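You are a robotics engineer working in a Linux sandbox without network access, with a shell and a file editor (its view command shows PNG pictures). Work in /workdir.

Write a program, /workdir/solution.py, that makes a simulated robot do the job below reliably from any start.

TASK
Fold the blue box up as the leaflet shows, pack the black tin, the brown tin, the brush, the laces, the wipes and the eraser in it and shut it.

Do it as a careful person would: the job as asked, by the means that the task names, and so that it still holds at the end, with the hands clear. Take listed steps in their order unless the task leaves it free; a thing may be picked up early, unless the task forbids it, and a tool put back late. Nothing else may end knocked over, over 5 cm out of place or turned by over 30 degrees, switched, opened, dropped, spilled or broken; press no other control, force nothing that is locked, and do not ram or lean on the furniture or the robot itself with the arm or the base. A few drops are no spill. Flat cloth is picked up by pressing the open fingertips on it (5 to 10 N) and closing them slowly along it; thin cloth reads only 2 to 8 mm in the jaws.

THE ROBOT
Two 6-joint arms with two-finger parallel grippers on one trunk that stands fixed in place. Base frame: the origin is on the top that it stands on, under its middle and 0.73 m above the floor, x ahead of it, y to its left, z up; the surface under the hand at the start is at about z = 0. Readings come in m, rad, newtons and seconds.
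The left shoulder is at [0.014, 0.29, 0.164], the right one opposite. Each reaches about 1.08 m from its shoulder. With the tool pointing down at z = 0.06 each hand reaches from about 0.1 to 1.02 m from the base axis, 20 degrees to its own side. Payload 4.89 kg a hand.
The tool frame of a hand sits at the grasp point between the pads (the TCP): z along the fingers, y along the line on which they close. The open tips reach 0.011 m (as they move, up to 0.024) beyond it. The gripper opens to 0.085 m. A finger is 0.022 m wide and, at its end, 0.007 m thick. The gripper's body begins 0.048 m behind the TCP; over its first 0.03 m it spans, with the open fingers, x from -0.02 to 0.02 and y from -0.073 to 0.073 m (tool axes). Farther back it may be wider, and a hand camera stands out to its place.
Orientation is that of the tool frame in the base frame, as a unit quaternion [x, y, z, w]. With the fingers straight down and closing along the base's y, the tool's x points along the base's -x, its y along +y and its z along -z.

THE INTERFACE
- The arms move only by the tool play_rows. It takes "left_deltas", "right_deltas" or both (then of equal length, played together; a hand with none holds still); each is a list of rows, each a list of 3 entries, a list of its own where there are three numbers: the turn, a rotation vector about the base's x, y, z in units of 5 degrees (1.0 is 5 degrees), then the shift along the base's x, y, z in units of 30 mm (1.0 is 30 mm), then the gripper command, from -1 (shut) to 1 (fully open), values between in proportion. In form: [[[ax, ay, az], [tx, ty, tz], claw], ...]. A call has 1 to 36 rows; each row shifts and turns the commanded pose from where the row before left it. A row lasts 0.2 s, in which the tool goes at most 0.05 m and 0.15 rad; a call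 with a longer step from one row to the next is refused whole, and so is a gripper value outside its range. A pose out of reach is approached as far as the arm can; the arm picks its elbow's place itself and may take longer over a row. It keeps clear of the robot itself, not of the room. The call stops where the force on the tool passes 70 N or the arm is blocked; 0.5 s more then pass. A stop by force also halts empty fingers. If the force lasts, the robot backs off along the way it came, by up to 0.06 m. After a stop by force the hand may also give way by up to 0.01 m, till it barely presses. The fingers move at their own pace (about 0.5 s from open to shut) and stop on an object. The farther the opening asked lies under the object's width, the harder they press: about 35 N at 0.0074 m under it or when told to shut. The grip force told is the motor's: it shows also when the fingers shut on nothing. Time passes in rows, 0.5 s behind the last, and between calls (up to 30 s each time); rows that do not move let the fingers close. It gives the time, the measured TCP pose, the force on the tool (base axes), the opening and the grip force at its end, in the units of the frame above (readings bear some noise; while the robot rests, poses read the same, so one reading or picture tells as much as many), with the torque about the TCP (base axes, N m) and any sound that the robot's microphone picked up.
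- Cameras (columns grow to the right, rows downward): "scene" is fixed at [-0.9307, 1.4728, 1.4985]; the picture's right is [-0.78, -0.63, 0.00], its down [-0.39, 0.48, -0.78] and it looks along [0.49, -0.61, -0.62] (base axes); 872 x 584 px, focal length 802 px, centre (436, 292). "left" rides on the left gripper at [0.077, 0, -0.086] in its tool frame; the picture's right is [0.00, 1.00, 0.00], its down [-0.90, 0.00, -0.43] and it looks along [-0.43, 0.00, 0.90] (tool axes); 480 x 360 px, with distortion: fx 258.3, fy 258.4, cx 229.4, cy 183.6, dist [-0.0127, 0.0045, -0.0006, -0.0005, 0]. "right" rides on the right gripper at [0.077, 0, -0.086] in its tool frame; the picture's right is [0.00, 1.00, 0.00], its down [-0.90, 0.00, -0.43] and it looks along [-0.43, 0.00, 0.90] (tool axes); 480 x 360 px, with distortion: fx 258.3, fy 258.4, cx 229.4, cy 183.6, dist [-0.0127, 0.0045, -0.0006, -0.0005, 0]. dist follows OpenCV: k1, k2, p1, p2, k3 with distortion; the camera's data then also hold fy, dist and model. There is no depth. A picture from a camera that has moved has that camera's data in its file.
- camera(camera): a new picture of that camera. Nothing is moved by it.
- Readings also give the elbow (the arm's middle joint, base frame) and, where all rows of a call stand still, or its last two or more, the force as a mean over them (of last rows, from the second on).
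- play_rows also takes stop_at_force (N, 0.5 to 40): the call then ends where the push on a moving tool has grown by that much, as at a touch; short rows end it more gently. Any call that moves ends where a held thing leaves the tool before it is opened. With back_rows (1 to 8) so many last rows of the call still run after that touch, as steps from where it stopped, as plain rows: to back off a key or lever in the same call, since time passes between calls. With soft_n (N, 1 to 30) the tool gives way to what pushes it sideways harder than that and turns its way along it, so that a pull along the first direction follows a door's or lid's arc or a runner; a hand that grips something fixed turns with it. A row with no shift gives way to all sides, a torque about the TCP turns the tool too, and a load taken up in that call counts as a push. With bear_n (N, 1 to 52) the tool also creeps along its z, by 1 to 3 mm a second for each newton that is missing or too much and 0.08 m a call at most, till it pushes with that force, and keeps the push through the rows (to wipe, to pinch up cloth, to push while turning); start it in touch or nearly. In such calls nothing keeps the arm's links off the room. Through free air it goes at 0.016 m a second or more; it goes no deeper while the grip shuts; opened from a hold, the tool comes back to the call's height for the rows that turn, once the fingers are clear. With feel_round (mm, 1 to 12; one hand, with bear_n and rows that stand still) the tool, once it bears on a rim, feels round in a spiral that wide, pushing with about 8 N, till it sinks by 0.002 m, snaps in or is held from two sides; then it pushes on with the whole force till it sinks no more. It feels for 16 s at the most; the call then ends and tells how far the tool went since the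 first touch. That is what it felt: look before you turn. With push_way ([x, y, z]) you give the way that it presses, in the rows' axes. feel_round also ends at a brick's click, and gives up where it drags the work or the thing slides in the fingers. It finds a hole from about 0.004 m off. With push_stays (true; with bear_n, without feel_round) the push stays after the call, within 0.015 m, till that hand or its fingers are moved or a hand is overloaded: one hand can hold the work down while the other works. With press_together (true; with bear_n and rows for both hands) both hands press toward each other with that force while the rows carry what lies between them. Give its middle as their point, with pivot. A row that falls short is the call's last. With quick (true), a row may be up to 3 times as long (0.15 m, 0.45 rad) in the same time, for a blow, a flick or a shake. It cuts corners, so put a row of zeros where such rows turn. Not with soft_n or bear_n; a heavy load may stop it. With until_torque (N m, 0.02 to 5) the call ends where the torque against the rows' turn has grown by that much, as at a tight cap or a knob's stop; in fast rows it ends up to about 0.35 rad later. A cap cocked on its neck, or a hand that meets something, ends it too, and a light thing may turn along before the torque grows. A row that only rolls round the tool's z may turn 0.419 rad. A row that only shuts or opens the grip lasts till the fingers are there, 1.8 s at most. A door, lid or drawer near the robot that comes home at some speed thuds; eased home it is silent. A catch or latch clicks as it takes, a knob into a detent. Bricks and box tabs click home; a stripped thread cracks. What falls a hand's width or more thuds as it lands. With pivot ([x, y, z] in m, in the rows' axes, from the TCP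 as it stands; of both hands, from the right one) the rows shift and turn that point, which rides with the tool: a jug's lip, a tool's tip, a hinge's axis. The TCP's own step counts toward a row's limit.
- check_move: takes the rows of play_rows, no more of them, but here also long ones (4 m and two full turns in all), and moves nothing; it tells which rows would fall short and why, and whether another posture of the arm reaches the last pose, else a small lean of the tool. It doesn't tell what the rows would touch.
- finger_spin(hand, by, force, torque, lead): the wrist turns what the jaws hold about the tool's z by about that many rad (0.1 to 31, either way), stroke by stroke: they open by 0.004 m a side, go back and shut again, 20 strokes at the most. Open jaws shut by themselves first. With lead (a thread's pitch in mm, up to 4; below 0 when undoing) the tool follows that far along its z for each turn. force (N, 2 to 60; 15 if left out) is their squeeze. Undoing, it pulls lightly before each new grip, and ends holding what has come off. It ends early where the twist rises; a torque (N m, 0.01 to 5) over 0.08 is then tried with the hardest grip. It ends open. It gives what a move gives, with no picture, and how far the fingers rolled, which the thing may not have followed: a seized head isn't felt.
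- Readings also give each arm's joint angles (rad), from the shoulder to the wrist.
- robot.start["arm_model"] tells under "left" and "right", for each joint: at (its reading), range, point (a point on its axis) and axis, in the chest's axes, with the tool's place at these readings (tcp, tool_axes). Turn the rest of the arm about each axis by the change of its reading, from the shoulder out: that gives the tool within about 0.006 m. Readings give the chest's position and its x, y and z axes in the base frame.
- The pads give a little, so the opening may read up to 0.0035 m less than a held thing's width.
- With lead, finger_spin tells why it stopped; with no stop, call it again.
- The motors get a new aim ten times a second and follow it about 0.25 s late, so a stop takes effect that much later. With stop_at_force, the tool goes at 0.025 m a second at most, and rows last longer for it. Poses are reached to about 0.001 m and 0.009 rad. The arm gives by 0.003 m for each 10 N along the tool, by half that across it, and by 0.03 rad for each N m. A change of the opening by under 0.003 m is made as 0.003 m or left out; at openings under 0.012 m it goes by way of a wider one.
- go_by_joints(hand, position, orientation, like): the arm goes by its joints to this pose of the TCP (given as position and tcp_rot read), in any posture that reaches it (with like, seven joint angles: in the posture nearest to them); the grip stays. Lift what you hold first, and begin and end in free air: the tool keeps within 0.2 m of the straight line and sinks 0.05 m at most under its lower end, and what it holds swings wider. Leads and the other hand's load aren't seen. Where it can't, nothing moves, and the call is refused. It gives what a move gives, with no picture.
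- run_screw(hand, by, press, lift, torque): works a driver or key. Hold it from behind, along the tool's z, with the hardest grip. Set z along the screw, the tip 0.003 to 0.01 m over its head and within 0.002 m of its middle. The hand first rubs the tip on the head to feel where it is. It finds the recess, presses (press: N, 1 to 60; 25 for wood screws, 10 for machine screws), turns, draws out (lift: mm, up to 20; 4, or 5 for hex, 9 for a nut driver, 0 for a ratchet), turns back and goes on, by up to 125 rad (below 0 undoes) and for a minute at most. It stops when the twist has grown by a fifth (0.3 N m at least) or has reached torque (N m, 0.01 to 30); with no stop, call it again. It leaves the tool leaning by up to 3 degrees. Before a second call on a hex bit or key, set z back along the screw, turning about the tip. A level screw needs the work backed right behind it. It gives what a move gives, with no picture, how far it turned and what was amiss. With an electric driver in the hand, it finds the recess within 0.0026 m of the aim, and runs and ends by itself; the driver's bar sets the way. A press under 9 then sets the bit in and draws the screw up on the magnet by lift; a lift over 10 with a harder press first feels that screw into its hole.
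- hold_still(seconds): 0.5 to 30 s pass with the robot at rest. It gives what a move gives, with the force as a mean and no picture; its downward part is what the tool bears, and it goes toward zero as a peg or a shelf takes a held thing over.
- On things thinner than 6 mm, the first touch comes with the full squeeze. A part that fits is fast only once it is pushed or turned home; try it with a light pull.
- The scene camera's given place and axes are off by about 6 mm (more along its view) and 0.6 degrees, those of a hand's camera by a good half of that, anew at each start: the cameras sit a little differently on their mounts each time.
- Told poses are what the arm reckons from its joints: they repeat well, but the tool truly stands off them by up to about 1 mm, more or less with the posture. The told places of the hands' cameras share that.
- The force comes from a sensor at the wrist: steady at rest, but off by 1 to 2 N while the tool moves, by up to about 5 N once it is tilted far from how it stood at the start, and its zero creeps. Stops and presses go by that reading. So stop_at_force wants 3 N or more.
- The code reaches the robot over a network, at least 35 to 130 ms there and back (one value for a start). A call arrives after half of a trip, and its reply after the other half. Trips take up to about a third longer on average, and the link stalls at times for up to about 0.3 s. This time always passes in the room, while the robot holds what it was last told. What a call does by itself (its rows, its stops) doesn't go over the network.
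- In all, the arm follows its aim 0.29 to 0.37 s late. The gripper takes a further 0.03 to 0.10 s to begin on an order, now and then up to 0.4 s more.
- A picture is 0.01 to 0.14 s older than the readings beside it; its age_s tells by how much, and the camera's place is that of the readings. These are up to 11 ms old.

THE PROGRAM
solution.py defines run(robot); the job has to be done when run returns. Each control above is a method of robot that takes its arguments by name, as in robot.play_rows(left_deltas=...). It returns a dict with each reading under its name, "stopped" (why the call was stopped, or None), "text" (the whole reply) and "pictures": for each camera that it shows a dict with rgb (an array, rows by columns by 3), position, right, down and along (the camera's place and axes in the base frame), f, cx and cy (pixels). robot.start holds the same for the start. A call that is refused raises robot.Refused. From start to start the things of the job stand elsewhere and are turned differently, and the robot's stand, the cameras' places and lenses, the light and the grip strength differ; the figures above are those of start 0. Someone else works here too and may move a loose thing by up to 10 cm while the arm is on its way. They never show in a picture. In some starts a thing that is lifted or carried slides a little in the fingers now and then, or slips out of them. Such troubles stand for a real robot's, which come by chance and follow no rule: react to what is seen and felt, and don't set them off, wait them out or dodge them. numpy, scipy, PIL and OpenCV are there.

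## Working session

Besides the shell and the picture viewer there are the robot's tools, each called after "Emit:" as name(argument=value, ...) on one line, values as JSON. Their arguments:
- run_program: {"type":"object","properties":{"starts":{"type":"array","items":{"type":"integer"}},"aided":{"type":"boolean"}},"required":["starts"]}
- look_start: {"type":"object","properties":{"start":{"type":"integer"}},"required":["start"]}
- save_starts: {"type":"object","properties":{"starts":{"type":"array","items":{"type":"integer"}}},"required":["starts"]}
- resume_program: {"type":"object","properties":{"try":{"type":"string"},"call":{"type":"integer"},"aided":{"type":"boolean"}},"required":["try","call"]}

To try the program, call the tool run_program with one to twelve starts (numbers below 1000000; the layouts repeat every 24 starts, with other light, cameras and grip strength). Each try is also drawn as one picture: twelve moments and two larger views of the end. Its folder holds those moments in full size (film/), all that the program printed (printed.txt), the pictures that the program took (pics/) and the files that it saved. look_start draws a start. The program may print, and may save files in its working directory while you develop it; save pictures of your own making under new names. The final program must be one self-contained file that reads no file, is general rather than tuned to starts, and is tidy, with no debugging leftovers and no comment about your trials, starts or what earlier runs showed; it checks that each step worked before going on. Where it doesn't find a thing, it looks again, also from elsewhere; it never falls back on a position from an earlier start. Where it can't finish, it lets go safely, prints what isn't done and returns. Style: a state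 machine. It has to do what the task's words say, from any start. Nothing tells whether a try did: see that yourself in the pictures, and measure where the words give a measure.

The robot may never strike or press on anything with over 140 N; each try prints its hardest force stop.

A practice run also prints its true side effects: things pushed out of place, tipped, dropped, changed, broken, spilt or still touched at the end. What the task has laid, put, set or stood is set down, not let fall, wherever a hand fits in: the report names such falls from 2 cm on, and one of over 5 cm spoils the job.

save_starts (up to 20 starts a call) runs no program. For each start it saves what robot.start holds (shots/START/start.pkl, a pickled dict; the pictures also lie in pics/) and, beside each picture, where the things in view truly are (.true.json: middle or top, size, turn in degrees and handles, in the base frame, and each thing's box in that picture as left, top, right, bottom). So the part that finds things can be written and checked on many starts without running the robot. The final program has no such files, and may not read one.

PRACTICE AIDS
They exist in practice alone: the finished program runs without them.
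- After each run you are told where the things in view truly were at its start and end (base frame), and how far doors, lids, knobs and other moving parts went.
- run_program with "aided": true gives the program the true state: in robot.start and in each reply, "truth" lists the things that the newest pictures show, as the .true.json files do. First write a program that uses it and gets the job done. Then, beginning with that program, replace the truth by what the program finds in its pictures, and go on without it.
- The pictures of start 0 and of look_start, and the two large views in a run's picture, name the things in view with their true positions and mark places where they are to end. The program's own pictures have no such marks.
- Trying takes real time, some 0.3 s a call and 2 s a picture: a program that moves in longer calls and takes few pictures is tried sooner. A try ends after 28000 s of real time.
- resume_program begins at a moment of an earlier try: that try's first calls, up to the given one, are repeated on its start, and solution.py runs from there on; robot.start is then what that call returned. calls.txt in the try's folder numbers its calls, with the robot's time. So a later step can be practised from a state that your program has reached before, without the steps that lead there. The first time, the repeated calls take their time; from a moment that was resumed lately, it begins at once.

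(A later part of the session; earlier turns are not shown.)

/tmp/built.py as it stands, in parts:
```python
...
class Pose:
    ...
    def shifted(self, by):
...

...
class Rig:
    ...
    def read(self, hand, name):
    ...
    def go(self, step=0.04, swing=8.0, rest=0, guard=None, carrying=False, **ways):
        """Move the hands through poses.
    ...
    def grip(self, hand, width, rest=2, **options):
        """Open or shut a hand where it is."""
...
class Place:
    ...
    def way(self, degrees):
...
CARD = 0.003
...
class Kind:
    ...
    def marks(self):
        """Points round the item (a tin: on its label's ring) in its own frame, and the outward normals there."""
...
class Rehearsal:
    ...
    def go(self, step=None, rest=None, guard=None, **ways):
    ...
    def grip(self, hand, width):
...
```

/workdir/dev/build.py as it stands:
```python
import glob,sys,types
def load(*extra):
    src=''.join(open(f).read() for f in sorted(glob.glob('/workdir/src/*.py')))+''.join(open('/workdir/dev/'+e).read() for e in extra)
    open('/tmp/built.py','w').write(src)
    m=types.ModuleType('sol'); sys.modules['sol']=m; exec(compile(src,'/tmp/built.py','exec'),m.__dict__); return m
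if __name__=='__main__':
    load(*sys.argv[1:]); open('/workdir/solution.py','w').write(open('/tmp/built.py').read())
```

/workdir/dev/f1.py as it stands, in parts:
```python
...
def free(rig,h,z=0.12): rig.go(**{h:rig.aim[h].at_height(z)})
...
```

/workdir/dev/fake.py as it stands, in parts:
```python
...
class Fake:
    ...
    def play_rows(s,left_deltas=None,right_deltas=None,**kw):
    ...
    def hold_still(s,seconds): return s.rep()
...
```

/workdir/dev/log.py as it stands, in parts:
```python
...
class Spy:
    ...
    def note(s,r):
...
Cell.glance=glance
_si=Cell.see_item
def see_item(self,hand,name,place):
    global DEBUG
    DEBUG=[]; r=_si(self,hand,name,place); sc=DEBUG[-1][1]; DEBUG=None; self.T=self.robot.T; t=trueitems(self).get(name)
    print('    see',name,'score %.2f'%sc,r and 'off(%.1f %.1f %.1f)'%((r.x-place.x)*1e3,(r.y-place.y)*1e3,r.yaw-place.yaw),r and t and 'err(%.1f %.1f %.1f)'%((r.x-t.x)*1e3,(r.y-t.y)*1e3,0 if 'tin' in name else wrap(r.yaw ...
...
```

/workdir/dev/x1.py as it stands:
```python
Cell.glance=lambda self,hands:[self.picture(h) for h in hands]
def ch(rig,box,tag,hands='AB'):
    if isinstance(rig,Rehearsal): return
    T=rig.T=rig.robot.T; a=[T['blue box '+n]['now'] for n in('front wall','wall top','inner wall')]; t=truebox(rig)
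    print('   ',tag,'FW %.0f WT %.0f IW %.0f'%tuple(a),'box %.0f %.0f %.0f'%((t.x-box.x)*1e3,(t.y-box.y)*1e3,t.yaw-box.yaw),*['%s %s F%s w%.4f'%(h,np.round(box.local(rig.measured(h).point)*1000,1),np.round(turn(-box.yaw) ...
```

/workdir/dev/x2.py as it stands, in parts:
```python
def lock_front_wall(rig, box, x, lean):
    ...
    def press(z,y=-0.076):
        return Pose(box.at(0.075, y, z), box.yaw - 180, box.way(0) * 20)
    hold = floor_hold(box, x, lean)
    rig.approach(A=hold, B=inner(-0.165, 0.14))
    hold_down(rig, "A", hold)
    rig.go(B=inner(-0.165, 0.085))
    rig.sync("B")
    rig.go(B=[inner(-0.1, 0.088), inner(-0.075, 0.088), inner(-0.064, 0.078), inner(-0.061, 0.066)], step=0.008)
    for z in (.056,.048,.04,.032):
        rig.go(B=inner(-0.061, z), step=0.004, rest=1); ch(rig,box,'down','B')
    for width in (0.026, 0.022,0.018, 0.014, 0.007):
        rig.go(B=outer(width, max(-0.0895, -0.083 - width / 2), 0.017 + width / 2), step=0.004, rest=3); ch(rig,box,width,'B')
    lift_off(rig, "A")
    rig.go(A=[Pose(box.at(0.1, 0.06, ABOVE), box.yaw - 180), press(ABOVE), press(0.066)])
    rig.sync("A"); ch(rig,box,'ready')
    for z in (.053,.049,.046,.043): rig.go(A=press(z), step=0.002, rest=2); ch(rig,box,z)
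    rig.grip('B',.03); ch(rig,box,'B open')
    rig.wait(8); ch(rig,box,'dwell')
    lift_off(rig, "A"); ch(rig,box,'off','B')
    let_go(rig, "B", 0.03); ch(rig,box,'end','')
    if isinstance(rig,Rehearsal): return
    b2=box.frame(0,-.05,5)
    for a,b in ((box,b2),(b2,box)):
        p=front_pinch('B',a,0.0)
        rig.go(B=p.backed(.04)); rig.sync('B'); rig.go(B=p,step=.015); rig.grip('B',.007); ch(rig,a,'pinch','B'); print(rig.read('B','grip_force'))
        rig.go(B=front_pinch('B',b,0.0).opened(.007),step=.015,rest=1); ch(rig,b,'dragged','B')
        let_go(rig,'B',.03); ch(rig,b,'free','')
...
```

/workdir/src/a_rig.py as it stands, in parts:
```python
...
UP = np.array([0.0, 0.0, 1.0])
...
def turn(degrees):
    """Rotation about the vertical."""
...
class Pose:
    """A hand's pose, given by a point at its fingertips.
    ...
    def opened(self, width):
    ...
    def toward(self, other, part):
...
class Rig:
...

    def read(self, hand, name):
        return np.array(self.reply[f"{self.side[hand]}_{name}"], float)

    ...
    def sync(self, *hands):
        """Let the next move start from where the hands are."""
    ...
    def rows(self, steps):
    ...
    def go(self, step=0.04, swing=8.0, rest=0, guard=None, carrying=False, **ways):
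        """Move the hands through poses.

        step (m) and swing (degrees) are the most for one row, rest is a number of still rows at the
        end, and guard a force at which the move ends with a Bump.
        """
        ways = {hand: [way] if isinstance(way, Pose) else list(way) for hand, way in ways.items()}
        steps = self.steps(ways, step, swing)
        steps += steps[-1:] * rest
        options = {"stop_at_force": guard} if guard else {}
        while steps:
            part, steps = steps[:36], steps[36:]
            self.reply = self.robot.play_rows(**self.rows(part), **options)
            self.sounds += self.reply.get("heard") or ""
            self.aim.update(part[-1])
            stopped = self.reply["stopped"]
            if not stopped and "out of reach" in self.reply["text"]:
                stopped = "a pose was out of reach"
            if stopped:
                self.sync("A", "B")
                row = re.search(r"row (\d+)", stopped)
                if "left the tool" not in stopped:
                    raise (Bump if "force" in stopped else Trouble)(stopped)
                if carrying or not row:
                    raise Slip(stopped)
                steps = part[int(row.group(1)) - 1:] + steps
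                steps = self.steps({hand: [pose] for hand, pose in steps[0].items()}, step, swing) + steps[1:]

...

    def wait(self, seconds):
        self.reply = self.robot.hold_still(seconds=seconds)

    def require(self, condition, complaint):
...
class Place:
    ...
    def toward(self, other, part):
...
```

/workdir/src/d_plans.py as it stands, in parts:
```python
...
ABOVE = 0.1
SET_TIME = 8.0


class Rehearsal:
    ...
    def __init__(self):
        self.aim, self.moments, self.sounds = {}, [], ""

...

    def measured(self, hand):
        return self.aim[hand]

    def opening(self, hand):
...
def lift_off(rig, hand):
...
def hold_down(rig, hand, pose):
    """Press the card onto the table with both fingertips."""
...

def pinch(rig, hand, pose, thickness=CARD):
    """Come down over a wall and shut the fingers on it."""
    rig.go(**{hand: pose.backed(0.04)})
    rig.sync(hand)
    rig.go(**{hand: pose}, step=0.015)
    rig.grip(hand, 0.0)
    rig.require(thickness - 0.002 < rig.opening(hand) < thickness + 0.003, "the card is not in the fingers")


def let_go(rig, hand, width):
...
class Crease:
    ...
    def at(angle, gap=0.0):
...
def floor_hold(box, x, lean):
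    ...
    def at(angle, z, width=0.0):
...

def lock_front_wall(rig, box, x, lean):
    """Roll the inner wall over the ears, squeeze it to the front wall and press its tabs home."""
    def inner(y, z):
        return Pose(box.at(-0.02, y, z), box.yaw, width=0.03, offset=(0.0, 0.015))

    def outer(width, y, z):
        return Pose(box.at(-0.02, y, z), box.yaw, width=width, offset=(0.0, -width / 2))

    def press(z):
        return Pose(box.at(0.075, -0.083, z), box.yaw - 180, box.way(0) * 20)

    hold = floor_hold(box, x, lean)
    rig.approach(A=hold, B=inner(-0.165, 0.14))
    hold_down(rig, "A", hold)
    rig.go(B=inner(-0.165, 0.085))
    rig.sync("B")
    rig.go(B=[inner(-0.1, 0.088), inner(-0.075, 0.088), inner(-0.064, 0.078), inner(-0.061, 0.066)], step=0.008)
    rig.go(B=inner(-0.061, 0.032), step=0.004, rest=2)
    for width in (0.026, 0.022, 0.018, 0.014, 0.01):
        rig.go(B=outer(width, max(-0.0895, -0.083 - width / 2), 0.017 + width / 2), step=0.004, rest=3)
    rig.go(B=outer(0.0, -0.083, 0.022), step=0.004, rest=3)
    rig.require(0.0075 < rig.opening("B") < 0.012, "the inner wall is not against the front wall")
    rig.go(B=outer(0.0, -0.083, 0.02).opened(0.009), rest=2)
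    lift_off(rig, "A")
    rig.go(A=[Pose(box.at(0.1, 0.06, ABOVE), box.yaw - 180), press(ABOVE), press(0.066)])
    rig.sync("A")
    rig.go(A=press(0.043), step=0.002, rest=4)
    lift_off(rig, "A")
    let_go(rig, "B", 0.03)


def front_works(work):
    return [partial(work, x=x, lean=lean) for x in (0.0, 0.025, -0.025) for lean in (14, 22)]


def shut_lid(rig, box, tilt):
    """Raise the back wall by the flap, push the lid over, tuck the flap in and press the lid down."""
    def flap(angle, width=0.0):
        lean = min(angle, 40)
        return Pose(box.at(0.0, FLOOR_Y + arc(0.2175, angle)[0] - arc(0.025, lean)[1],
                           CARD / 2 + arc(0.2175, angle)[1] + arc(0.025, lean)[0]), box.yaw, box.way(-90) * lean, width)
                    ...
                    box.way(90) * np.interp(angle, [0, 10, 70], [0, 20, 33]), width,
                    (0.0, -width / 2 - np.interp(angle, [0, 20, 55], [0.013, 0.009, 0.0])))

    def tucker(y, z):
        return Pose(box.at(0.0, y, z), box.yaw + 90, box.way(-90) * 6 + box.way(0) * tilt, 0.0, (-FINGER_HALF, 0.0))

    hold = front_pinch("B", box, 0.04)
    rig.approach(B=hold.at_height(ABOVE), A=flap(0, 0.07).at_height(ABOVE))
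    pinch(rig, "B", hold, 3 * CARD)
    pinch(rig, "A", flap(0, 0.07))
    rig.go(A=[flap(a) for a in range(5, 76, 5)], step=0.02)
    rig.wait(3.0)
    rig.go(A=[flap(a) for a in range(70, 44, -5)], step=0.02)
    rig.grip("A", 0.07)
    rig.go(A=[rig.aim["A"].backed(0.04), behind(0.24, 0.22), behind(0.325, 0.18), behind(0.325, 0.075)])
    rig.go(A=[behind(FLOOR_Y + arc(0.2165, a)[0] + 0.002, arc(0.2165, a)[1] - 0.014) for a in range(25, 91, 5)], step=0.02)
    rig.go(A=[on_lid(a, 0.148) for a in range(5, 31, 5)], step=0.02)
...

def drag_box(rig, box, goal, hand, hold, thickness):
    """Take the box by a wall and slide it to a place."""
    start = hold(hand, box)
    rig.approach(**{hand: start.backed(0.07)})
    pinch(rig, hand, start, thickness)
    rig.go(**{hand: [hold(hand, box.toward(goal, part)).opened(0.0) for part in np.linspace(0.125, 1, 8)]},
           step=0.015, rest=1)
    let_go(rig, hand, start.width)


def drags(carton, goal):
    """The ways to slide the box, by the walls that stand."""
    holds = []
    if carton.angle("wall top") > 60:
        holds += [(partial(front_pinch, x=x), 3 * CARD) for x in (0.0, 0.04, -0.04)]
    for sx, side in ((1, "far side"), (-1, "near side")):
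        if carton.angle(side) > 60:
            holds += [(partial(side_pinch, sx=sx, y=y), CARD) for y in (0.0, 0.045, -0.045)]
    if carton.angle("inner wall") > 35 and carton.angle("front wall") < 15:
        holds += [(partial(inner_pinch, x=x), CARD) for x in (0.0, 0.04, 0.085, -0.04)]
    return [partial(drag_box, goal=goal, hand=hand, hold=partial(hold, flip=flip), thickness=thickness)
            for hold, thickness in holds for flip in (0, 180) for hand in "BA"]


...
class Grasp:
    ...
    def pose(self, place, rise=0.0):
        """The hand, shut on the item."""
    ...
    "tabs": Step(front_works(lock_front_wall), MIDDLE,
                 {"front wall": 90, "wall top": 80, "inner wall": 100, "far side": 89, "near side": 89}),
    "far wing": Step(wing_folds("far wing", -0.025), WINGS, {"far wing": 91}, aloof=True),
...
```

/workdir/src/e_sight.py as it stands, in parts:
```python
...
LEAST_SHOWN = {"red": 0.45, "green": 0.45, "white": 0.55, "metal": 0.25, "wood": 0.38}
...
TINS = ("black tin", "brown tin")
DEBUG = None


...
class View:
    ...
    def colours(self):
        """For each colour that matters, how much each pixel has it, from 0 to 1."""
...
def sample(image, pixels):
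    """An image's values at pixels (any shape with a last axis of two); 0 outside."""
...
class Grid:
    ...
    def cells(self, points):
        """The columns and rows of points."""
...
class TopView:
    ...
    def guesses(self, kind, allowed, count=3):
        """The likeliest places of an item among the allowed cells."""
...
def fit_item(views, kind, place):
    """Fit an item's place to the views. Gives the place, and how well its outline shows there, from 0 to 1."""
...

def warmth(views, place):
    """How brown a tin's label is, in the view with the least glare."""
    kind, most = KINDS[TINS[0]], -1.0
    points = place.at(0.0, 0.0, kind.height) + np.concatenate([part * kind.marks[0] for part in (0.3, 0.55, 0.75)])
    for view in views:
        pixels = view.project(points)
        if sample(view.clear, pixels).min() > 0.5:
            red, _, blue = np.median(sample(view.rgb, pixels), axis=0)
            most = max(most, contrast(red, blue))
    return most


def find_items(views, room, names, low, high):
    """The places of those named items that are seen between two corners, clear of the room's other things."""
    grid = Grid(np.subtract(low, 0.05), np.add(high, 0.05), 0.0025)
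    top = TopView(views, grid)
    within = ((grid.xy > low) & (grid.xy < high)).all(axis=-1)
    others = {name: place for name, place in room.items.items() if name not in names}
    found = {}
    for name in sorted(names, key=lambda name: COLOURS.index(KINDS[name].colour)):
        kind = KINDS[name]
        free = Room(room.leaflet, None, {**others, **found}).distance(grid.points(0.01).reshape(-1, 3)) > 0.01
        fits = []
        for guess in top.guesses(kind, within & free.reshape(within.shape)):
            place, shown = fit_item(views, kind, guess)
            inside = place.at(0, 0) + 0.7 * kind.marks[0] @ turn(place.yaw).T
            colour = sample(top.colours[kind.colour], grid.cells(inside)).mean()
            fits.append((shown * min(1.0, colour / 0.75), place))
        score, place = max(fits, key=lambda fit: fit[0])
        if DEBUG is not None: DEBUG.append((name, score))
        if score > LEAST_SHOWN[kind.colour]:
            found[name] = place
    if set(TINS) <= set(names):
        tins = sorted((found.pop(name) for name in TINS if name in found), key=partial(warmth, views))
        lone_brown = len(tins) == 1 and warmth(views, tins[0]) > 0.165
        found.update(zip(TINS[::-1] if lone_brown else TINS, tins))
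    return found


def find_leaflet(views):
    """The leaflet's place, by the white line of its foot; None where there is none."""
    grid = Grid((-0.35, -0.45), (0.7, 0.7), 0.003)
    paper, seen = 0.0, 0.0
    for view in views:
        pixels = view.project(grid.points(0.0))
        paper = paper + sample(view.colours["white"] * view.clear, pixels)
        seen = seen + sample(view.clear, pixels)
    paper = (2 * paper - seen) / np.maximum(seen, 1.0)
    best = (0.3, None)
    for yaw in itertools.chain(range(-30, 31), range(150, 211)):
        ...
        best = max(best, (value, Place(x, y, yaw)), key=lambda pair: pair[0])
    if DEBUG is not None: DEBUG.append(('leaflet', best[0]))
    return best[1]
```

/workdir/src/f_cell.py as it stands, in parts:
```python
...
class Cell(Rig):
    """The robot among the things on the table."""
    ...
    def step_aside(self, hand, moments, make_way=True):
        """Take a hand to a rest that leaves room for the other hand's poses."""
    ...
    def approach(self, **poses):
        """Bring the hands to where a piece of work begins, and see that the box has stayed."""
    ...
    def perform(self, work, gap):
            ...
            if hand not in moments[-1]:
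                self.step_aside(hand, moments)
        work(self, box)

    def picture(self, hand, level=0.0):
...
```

```bash
cd /workdir && cat runs/059*/printed.txt | cut -c1-200; grep -n "click" runs/057*/printed.txt runs/057*/calls.txt | head; cat dev/e28.py dev/e29.py | head -60
```

```text
[453 t803] plan 
[453 t803] fold tabs
    down FW 90 WT 6 IW 101 box 0 -1 0 B [-19.9 -56.6  50.1] F[-12.   2.  51.] w0.0372
    0.026 FW 91 WT 11 IW 104 box 0 -1 0 B [-19.7 -86.8  47.7] F[-10.  -5.  51.] w0.0316
    0.022 FW 91 WT 18 IW 107 box 0 -1 0 B [-19.6 -87.1  44.6] F[-10.  -5.  50.] w0.0257
    call 467 play_rows stopped in row 3 (left hand): the held thing left the tool; the commanded pose is now the measured one None
    ready FW 89 WT 20 IW 114 box -1 0 0 A [ 75.1 -80.7  71.8] F[ 0. -0.  0.] w0.0000 B [-19.6 -87.5  42.4] F[-1.  1.  2.] w0.0236
    0.058 FW 89 WT 19 IW 114 box -1 0 0 A [ 75.5 -81.4  64.7] F[-4.  3. 17.] w0.0000
    0.053 FW 89 WT 20 IW 114 box 0 0 0 A [ 75.7 -81.9  64.4] F[-6.  4. 30.] w0.0000
    0.049 FW 89 WT 21 IW 114 box 0 0 -1 A [ 76.  -82.4  63.9] F[-8.  5. 41.] w0.0000
    0.046 FW 89 WT 22 IW 114 box 1 1 -1 A [ 76.2 -82.8  63.6] F[-10.   4.  49.] w0.0000
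    0.043 FW 89 WT 24 IW 113 box 1 1 -1 A [ 76.4 -83.7  63.2] F[-12.   4.  57.] w0.0000
    dwell FW 88 WT 72 IW 74 box 4 3 -3 A [ 77.3 -82.2  59.6] F[-5.  6. 45.] w0.0000 B [-18.9 -88.2  41.8] F[ 2. -4.  0.] w0.0229
    call 476 play_rows stopped in row 1 (right hand): the held thing left the tool; the commanded pose is now the measured one None
    off FW 87 WT 57 IW 82 box 5 3 -3 A [ 75.3 -80.9  67.6] F[ 0.  0. -0.] w0.0000 B [-19.8 -87.1  43.4] F[0. 1. 2.] w0.0229
    call 478 play_rows stopped in row 5 (right hand): the held thing left the tool; the commanded pose is now the measured one None
    0.018 FW 89 WT 56 IW 104 box 1 -1 0 B [-19.9 -89.3  27.8] F[-1. -2.  5.] w0.0189
    0.014 FW 90 WT 60 IW 111 box 1 0 0 B [-19.9 -88.5  26.3] F[-0.  1.  6.] w0.0136
    0.007 FW 90 WT 62 IW 118 box 1 1 -1 B [-20.2 -86.   25.3] F[-5.  1. 15.] w0.0093
    0.053 FW 90 WT 72 IW 108 box 1 1 -1 A [ 75.8 -81.4  61.1] F[-3.  2. 20.] w0.0000 B [-20.  -86.4  24.1] F[-3. -0. 12.] w0.0093
    0.049 FW 90 WT 79 IW 102 box 1 1 -1 A [ 76.  -81.6  59.7] F[-6.  5. 30.] w0.0000 B [-19.8 -86.3  23.4] F[-2. -2.  9.] w0.0096
    call 484 play_rows None click, click
    0.046 FW 90 WT 80 IW 100 box 1 1 -1 A [ 76.1 -81.7  59.5] F[-6.  6. 42.] w0.0000 B [-19.6 -86.4  23.2] F[-0. -2.  8.] w0.0096
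    0.043 FW 90 WT 81 IW 99 box 2 1 -1 A [ 76.4 -81.9  59.3] F[-7.  6. 44.] w0.0000 B [-19.5 -86.5  23.1] F[ 0. -2.  8.] w0.0096
    off FW 90 WT 82 IW 99 box 2 1 -1 B [-19.4 -86.1  23.1] F[-0. -1.  8.] w0.0096
    end FW 90 WT 80 IW 99 box 2 0 -1
    look 206,17,7.1 share 0.83 err(0.3 0.2 0.1) | 7.0 0 FW:89.5 IW:98.9 LBE:87.8 LFE:89.6 LS:88.9 RBE:85.3 RFE:89.6 RS:88.9 WT:80.2
runs/057_start0/printed.txt:64:    call 475 play_rows stopped in row 14 (right hand): the held thing left the tool; the commanded pose is now the measured one click, click
def chain(rig):
    T=rig.T; a=0; p=np.array([-0.0865,0.0015]); out=[]
    for n,L in (('front wall',0.053),('wall top',0.007),('inner wall',0.05)):
        a+=T['blue box '+n]['now']; p=p+np.array([-arc(L,a)[0],arc(L,a)[1]]); out.append(np.round(p*1000,1))
    print('      chain',*out,'dir %.0f'%a)
def run(robot):
    rig=Rig(robot,True); snap(rig); box=truebox(rig)
    rig.aim['B']=Pose(box.at(0,-0.083,0.022),box.yaw,(0,0,0),0)
    rig.go(A=rig.aim['A'].at_height(0.12)); show(rig,box,'A up')
    for z in (0.017,0.012,0.007):
        rig.go(B=rig.aim['B'].at_height(z),step=0.002,rest=2); show(rig,box,z,'B'); chain(rig)
    rig.go(B=rig.aim['B'].like(rig.aim['B'].but(width=0.009)),rest=2)
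    rig.go(B=rig.aim['B'].at_height(0.02),step=0.004,rest=2);show(rig,box,'loose','B'); chain(rig)
    p=lambda z:Pose(box.at(0.075,-0.083,z),box.yaw-180,box.way(0)*20,0)
    rig.go(A=[Pose(box.at(0.13,0.06,0.12),box.yaw-180),p(0.10),p(0.066)]); rig.sync('A')
    for z in (0.058,0.054,0.05,0.046,0.042):
        rig.go(A=p(z),step=0.003,rest=2); show(rig,box,z); chain(rig)
    rig.go(A=p(0.12)); show(rig,box,'off'); chain(rig)
    rig.go(B=rig.aim['B'].like(rig.aim['B'].but(width=0.03)),rest=2); rig.go(B=rig.aim['B'].at_height(0.13))
    see(rig,'scene','B')
def run(robot):
    rig=Rig(robot,True); snap(rig); box=truebox(rig)
    p=lambda z,x=0.075,y=-0.083:Pose(box.at(x,y,z),box.yaw-180,box.way(0)*20,0)
    rig.aim['A']=p(0.05)
    rig.go(A=p(0.046),step=0.003,rest=2); print(rig.reply['text']); print([k for k in rig.reply])
    rig.go(A=p(0.12))
    rig.go(B=rig.aim['B'].like(rig.aim['B'].but(width=0.03)),rest=2); rig.go(B=[rig.aim['B'].at_height(0.13),Pose((0.25,-0.25,0.15),90)])
    for x in (-0.06,0.0):
        q=lambda z:Pose(box.at(x,-0.076,z),box.yaw-180,(0,0,0),0)
        rig.go(A=[q(0.1),q(0.065)]); rig.sync('A')
        for z in (0.05,0.044,0.04):
            rig.go(A=q(z),step=0.003,rest=2); show(rig,box,z,'A')
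        rig.go(A=q(0.1)); show(rig,box,'off','')
```

```bash
cd /workdir && python - <<'EOF'
s=open('dev/x2.py').read()
a=s.index("    for z in (.053,.049"); b=s.index("    rig.grip('B',.03)")
s=s[:a]+'''    rig.sounds=''
    def pr(z): return press(z).shifted(box.way(180)*.17*(.056-z))
    for z in (.049,.043,.040,.037):
        rig.go(A=pr(z), step=0.002, rest=3); ch(rig,box,z)
    if 'click' not in rig.sounds:
        rig.go(A=pr(.049),step=.003,rest=1); ch(rig,box,'ease')
        rig.grip('B',0.0); ch(rig,box,'hard')
        rig.go(A=pr(.043),step=.003,rest=2); ch(rig,box,'hard43')
        rig.grip('B',0.007); ch(rig,box,'light')
        rig.go(A=pr(.037),step=.003,rest=2); ch(rig,box,'37')
'''+s[b:]
s=s.replace("    if isinstance(rig,Rehearsal): return","    if 'click' not in rig.sounds: return").replace("rest=1); ch(rig,box,'down','B')","rest=1)").replace("rest=3); ch(rig,box,width,'B')","rest=3)")
open('dev/x2.py','w').write(s)
s=open('dev/x1.py').read().replace("'FW %.0f WT %.0f IW %.0f'%tuple(a)","'FW %.1f WT %.1f IW %.1f tab %.1f'%(*a,-86.5-sum(L*np.cos(np.radians(t)) for L,t in zip((53,7,53),np.cumsum(a))))")
open('dev/x1.py','w').write(s)
EOF
python dev/build.py dbg.py log.py cfg.py x1.py x2.py
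```

```text
(no output)
```

Emit:
resume_program(try="057_start0", call=453, aided=true)

```text
start 0: the program ran to its end; ended at 938 s after 72 calls; force stops 0; side effects: none; picture: runs/061_start0/film.png
truly, at the start (base frame, m): blue box middle [0.109, 0.234, 0.002], turned -3.0 degrees; black tin middle [0.142, -0.034, 0.011], turned 91.0 degrees; brown tin middle [0.181, -0.202, 0.011], turned 78.0 degrees; brush middle [0.04, -0.164, 0.012], turned 104.0 degrees; laces middle [0.312, 0.073, 0.009], turned -51.0 degrees; wipes middle [0.165, -0.287, 0.01], turned 71.0 degrees; eraser middle [0.246, -0.071, 0.009], turned 2.0 degrees; leaflet middle [0.596, 0.155, 0.133], turned -93.0 degrees; finished boot middle [0.637, -0.36, 0.045], turned -82.0 degrees; blue box right front ear middle [0.237, 0.115, 0.002], turned to -0.0 degrees (shut 90.0, open 0.0)
truly, at the end (base frame, m): blue box middle [0.22, 0.016, 0.002], turned 8.0 degrees; black tin middle [0.365, -0.405, 0.011], turned 92.0 degrees; blue box inside top [0.219, 0.018, 0.003], turned 8.0 degrees; brown tin middle [0.414, -0.339, 0.011], turned 72.0 degrees; brush middle [0.04, -0.164, 0.012], turned 104.0 degrees; laces middle [0.365, -0.48, 0.009], turned 0.0 degrees; wipes middle [0.304, -0.345, 0.01], turned 45.0 degrees; eraser middle [0.365, -0.27, 0.009], turned 0.0 degrees; blue box wall top middle [0.231, -0.067, 0.055], turned to 89.8 degrees (shut 90.0, open 0.0); blue box right back ear middle [0.284, 0.111, 0.028], turned to 85.4 degrees (shut 90.0, open 0.0); blue box left back ear middle [0.131, 0.089, 0.028], turned to 87.9 degrees (shut 90.0, open 0.0); blue box inner wall middle [0.231, -0.063, 0.029], turned to 89.5 degrees (shut 90.0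, open 0.0); blue box right side middle [0.325, 0.031, 0.028], turned to 89.8 degrees (shut 90.0, open 0.0); blue box left side middle [0.114, 0.001, 0.028], turned to 89.8 degrees (shut 90.0, open 0.0); blue box front wall middle [0.232, -0.07, 0.028], turned to 89.5 degrees (shut 90.0, open 0.0); blue box back wall middle [0.204, 0.128, 0.002], turned to 0.0 degrees (shut 90.0, open 0.0)
truly, parts that move: blue box right front ear turns from 90 (shut) to 0 (open) degrees: -0 at the start, -0 to 91.1 on the way, 89.6 at the end; blue box inner wall turns from 90 (shut) to 0 (open) degrees: 26.1 at the start, 26.1 to 122.9 on the way, 89.5 at the end; blue box left back ear turns from 90 (shut) to 0 (open) degrees: 88.1 at the start, 87.9 to 88.1 on the way, 87.9 at the end; blue box right back ear turns from 90 (shut) to 0 (open) degrees: 85.5 at the start, 85.4 to 85.5 on the way, 85.4 at the end; blue box left side turns from 90 (shut) to 0 (open) degrees: 77.8 at the start, 77.7 to 89.8 on the way, 89.8 at the end; blue box right side turns from 90 (shut) to 0 (open) degrees: 78.6 at the start, 78.6 to 89.8 on the way, 89.8 at the end; blue box wall top turns from 90 (shut) to 0 (open) degrees: 1 at the start, 1 to 95 on the way, 89.8 at the end; blue box left front ear turns from 90 (shut) to 0 (open) degrees: 87.2 at the start, 87.2 to 91.1 on the way, 89.6 at the end
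[453 t803] plan 
[453 t803] slide tabs
    look 220,16,7.7 share 0.89 err(0.4 0.6 -0.3) | 8.0 0 FW:50.4 IW:26.1 LBE:88.1 LFE:87.2 LS:77.7 RBE:85.5 RFE:86.1 RS:79.4 WT:1
[472 t842] fold tabs
    call 492 play_rows stopped in row 3 (left hand): the held thing left the tool; the commanded pose is now the measured one None
    ready FW 90.5 WT 58.6 IW 120.3 tab -79.5 box 1 0 0 A [ 75.2 -76.4  65.9] F[0. 0. 0.] w0.0000 B [-18.5 -86.5  25.9] F[-0.  1. -0.] w0.0093
    0.049 FW 90.1 WT 69.2 IW 110.8 tab -80.0 box 1 0 0 A [ 74.4 -77.3  59.6] F[-1.  2. 29.] w0.0000 B [-18.4 -86.6  25.9] F[ 0. -1. -0.] w0.0093
    call 496 play_rows None click, click
    0.043 FW 90.0 WT 82.2 IW 98.3 tab -80.0 box 1 0 0 A [ 74.6 -77.2  57.9] F[-0.  5. 42.] w0.0000 B [-18.4 -86.7  25.8] F[ 1. -1. -0.] w0.0096
    0.04 FW 90.1 WT 89.8 IW 90.7 tab -80.0 box 1 0 0 A [ 74.7 -77.5  57. ] F[-1.  5. 46.] w0.0000 B [-18.4 -86.7  25.8] F[ 1. -2. -0.] w0.0096
    0.037 FW 90.0 WT 93.3 IW 87.3 tab -80.1 box 1 0 0 A [ 74.7 -77.7  56.5] F[-1.  5. 52.] w0.0000 B [-18.4 -86.7  25.7] F[ 1. -2. -0.] w0.0096
    B open FW 89.8 WT 94.7 IW 85.7 tab -79.9 box 1 0 0 A [ 74.7 -78.3  56.3] F[-2.  4. 52.] w0.0000 B [-18.3 -86.4  26.4] F[-0.  0. -1.] w0.0301
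    dwell FW 89.6 WT 95.0 IW 85.4 tab -79.9 box 1 0 -1 A [ 74.8 -78.7  56.3] F[-1.  3. 52.] w0.0000 B [-18.3 -86.4  26.4] F[-0.  0. -0.] w0.0301
    off FW 89.5 WT 93.3 IW 85.9 tab -78.8 box -0 -1 -1 B [-18.4 -86.4  26.2] F[-0.  0. -0.] w0.0301
    end FW 89.5 WT 93.3 IW 85.9 tab -78.8 box -0 -1 -1
    pinch FW 89.5 WT 93.1 IW 87.4 tab -80.0 box -0 0 -1 B [  0.1 -82.6  35. ] F[-0. -0.  1.] w0.0096
9.9
    dragged FW 89.5 WT 93.0 IW 87.4 tab -79.9 box -1 1 0 B [  0.4 -82.6  34.9] F[-1.  1.  0.] w0.0096
    free FW 89.5 WT 91.4 IW 87.9 tab -78.9 box -1 1 0
    pinch FW 89.7 WT 91.4 IW 89.1 tab -80.0 box -1 -0 0 B [  0.7 -82.9  35.1] F[-1. -0. -0.] w0.0096
10.2
    dragged FW 89.5 WT 91.3 IW 89.2 tab -80.0 box -0 0 0 B [  0.7 -82.8  35. ] F[ 0. -1.  2.] w0.0096
    free FW 89.5 WT 89.8 IW 89.5 tab -78.9 box -0 0 0
    look 220,16,7.9 share 0.90 err(0.0 -0.4 -0.1) | 8.0 0 FW:89.5 IW:89.5 LBE:87.9 LFE:89.6 LS:89.8 RBE:85.4 RFE:89.6 RS:89.8 WT:89.8
```

```bash
cd /workdir && python - <<'EOF'
s=open('src/d_plans.py').read()
a=s.index("def lock_front_wall"); b=s.index("def front_works")
s=s[:a]+'''def lock_front_wall(rig, box, x, lean):
    """Roll the inner wall over the ears, squeeze it to the front wall and press its tabs home."""
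    def inner(y, z):
        return Pose(box.at(-0.02, y, z), box.yaw, width=0.03, offset=(0.0, 0.015))

    def outer(width):
        return Pose(box.at(-0.02, max(-0.0895, -0.083 - width / 2), 0.017 + width / 2), box.yaw, width=width,
                    offset=(0.0, -width / 2))

    def on_top(y, z):
        return Pose(box.at(0.075, y, z), box.yaw - 180, box.way(0) * 20)

    def press(y, depth, seconds):
        rig.go(A=on_top(y, 0.066), rest=1)
        rig.sync("A")
        rig.bear("A", on_top(y, 0.057), depth * (UP + 0.17 * box.way(0)))
        rig.wait(seconds)
        rig.go(A=on_top(y, 0.066), step=0.01)

    hold = floor_hold(box, x, lean)
    rig.approach(A=hold, B=inner(-0.165, 0.14))
    hold_down(rig, "A", hold)
    rig.go(B=inner(-0.165, 0.085))
    rig.sync("B")
    rig.go(B=[inner(-0.1, 0.088), inner(-0.075, 0.088), inner(-0.064, 0.078), inner(-0.061, 0.066)], step=0.008)
    rig.go(B=inner(-0.061, 0.032), step=0.004, rest=2)
    for width in (0.026, 0.022, 0.018, 0.014, GENTLE):
        rig.go(B=outer(width), step=0.004, rest=3)
    rig.require(rig.opening("B") < 0.012, "the inner wall is not against the front wall")
    lift_off(rig, "A")
    rig.go(A=[Pose(box.at(0.1, 0.06, ABOVE), box.yaw - 180), on_top(-0.08, ABOVE)])
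    for y in (-0.08, -0.078, -0.082):
        press(y, 0.016, 2.0)
        if rig.heard("click"):
            break
        rig.grip("B", 0.0)
        rig.grip("B", GENTLE)
    rig.require(rig.heard("click"), "the tabs have not clicked home")
    press(-0.0775, 0.019, SET_TIME)
    lift_off(rig, "A")
    let_go(rig, "B", 0.03)


'''+s[b:]
s=s.replace("SET_TIME = 8.0\n","SET_TIME = 8.0\nGENTLE = 0.007\n")
s=s.replace('''        self.aim, self.moments, self.sounds = {}, [], ""''','''        self.aim, self.moments = {}, []''')
s=s.replace('''    def measured(self, hand):
        return self.aim[hand]
''','''    def bear(self, hand, pose, _):
        self.go(**{hand: pose})

    def heard(self, _):
        return True

    def measured(self, hand):
        return self.aim[hand]
''')
s=s.replace('''def pinch(rig, hand, pose, thickness=CARD):
    """Come down over a wall and shut the fingers on it."""''','''def pinch(rig, hand, pose, shut=0.0):
    """Come down over a wall and shut the fingers on it. A hard grip would lift the front wall's tabs."""''')
s=s.replace('''    rig.grip(hand, 0.0)
    rig.require(thickness - 0.002 < rig.opening(hand) < thickness + 0.003, "the card is not in the fingers")''','''    rig.grip(hand, shut)
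    rig.require(0.001 < rig.opening(hand) - shut < 0.006, "the card is not in the fingers")''')
s=s.replace('pinch(rig, "B", hold, 3 * CARD)','pinch(rig, "B", hold, GENTLE)')
s=s.replace("def drag_box(rig, box, goal, hand, hold, thickness):","def drag_box(rig, box, goal, hand, hold, shut):").replace("pinch(rig, hand, start, thickness)","pinch(rig, hand, start, shut)").replace("box.toward(goal, part)).opened(0.0)","box.toward(goal, part)).opened(shut)")
s=s.replace("x=x), 3 * CARD)","x=x), GENTLE)").replace("y=y), CARD)","y=y), 0.0)").replace("x=x), CARD)","x=x), 0.0)").replace("thickness=thickness)\n            for hold, thickness in holds","shut=shut)\n            for hold, shut in holds")
s=s.replace('{"front wall": 90, "wall top": 80, "inner wall": 100,','{"front wall": 90, "wall top": 90, "inner wall": 90,')
open('src/d_plans.py','w').write(s)
s=open('src/a_rig.py').read()
s=s.replace('''    def wait(self, seconds):''','''    def bear(self, hand, pose, give):
        """Press at a pose, by aiming beyond it by as much as the arm is to give."""
        self.go(**{hand: pose.shifted(-give)}, step=0.002, rest=2)

    def heard(self, sound):
        return sound in self.sounds

    def wait(self, seconds):''').replace('''        self.reply = self.robot.hold_still(seconds=seconds)
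''','''        self.note(self.robot.hold_still(seconds=seconds))
''').replace('''            self.reply = self.robot.play_rows(**self.rows(part), **options)
            self.sounds += self.reply.get("heard") or ""
''','''            self.note(self.robot.play_rows(**self.rows(part), **options))
''').replace('''    def read(self, hand, name):''','''    def note(self, reply):
        self.reply = reply
        self.sounds += reply.get("heard") or ""

    def read(self, hand, name):''')
open('src/a_rig.py','w').write(s)
s=open('src/f_cell.py').read()
s=s.replace('''                self.step_aside(hand, moments)
        work(self, box)''','''                self.step_aside(hand, moments)
        self.sounds = ""
        work(self, box)''')
open('src/f_cell.py','w').write(s)
s=open('src/e_sight.py').read()
s=s.replace("DEBUG = None\n","").replace("        if DEBUG is not None: DEBUG.append((name, score))\n","").replace("    if DEBUG is not None: DEBUG.append(('leaflet', best[0]))\n","")
a=s.index("        fits = []\n"); b=s.index("        if score > LEAST_SHOWN")
s=s[:a]+'''        guesses = top.guesses(kind, within & free.reshape(within.shape))
        score, place = max((rated(views, top, kind, guess) for guess in guesses), key=lambda fit: fit[0])
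'''+s[b:]
s=s.replace('''def warmth(views, place):''','''def rated(views, top, kind, guess):
    """How well an item's outline and colour show near a guess, and the place that fits best."""
    place, shown = fit_item(views, kind, guess)
    inside = place.at(0, 0) + 0.7 * kind.marks[0] @ turn(place.yaw).T
    colour = sample(top.colours[kind.colour], top.grid.cells(inside)).mean()
    return shown * min(1.0, colour / 0.75), place


def warmth(views, place):''')
open('src/e_sight.py','w').write(s)
s=open('dev/log.py').read()
s=s.replace('''    global DEBUG
    DEBUG=[]; r=_si(self,hand,name,place); sc=DEBUG[-1][1]; DEBUG=None;''','''    SC.clear(); r=_si(self,hand,name,place); sc=max(SC);''').replace("_si=Cell.see_item","SC=[]; _rated=rated\ndef rated(*a):\n    r=_rated(*a); SC.append(r[0]); return r\n_si=Cell.see_item")
open('dev/log.py','w').write(s)
EOF
cat /tmp/t5.py; cp dev/courses.pkl /tmp/courses_old.pkl
```

```text
import sys,time,pickle; sys.path.insert(0,'/workdir/dev')
import build,data,numpy as np,cv2
S=build.load('dbg.py'); ims=[]; keep=pickle.load(open('/workdir/dev/courses.pkl','rb'))
for s in eval(sys.argv[1]):
    r=data.R(data.survey(s)[1]); l=S.trueleaflet(r); c=S.Carton(S.truebox(r)); t=time.time()
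    co=S.itinerary(l,c,S.STEPS); o=[]; last=c.place
    keep[s]={n:(k.place.x,k.place.y,k.place.yaw,k.angles) for n,k in co.items()}
    for n,k in co.items():
        if k.place!=last: o.append('>%.0f,%.0f,%.0f'%(k.place.x*1e3,k.place.y*1e3,k.place.yaw)); last=k.place
        w,g=S.STEPS[n].choice(S.Room(l),k); i=S.STEPS[n].variants.index(w)
        if (i or g<.01) and n not in S.KINDS: o.append('%s#%d%s'%(''.join(x[0] for x in n.split()),i,'(g%d)'%(g*1e3) if g<.01 else ''))
    print(s,*o,'%.0fs'%(time.time()-t),flush=True)
pickle.dump(keep,open('/workdir/dev/courses.pkl','wb'))
```

```bash
cd /workdir && python /tmp/t5.py "[0,1,2,6]" && python dev/sim.py "[0]" && python dev/build.py dbg.py log.py
```

```text
0 fs#249 >200,135,10 >200,15,8 nbe#1 nfe#1 iw#17 >200,-60,15 fw#1 >220,-90,0 f#28 l#1 16s
1 fs#1 >200,15,8 nbe#1 nfe#1 iw#17 >200,-60,15 fw#1 >220,-90,0 f#28 l#1 4s
2 iw#29 >140,130,5 fs#31 >200,135,10 >200,15,8 nbe#1 nfe#1 >200,-60,15 fw#1 >220,-90,0 f#28 l#1 11s
6 fs#55(g8) >200,135,10 >200,15,8 nbe#1 nfe#1 iw#17 >200,-60,15 fw#1 >220,-90,0 f#28 l#1 7s
The box is folded, packed and shut.
0 left [] calls 402 rows 3328 29s
```

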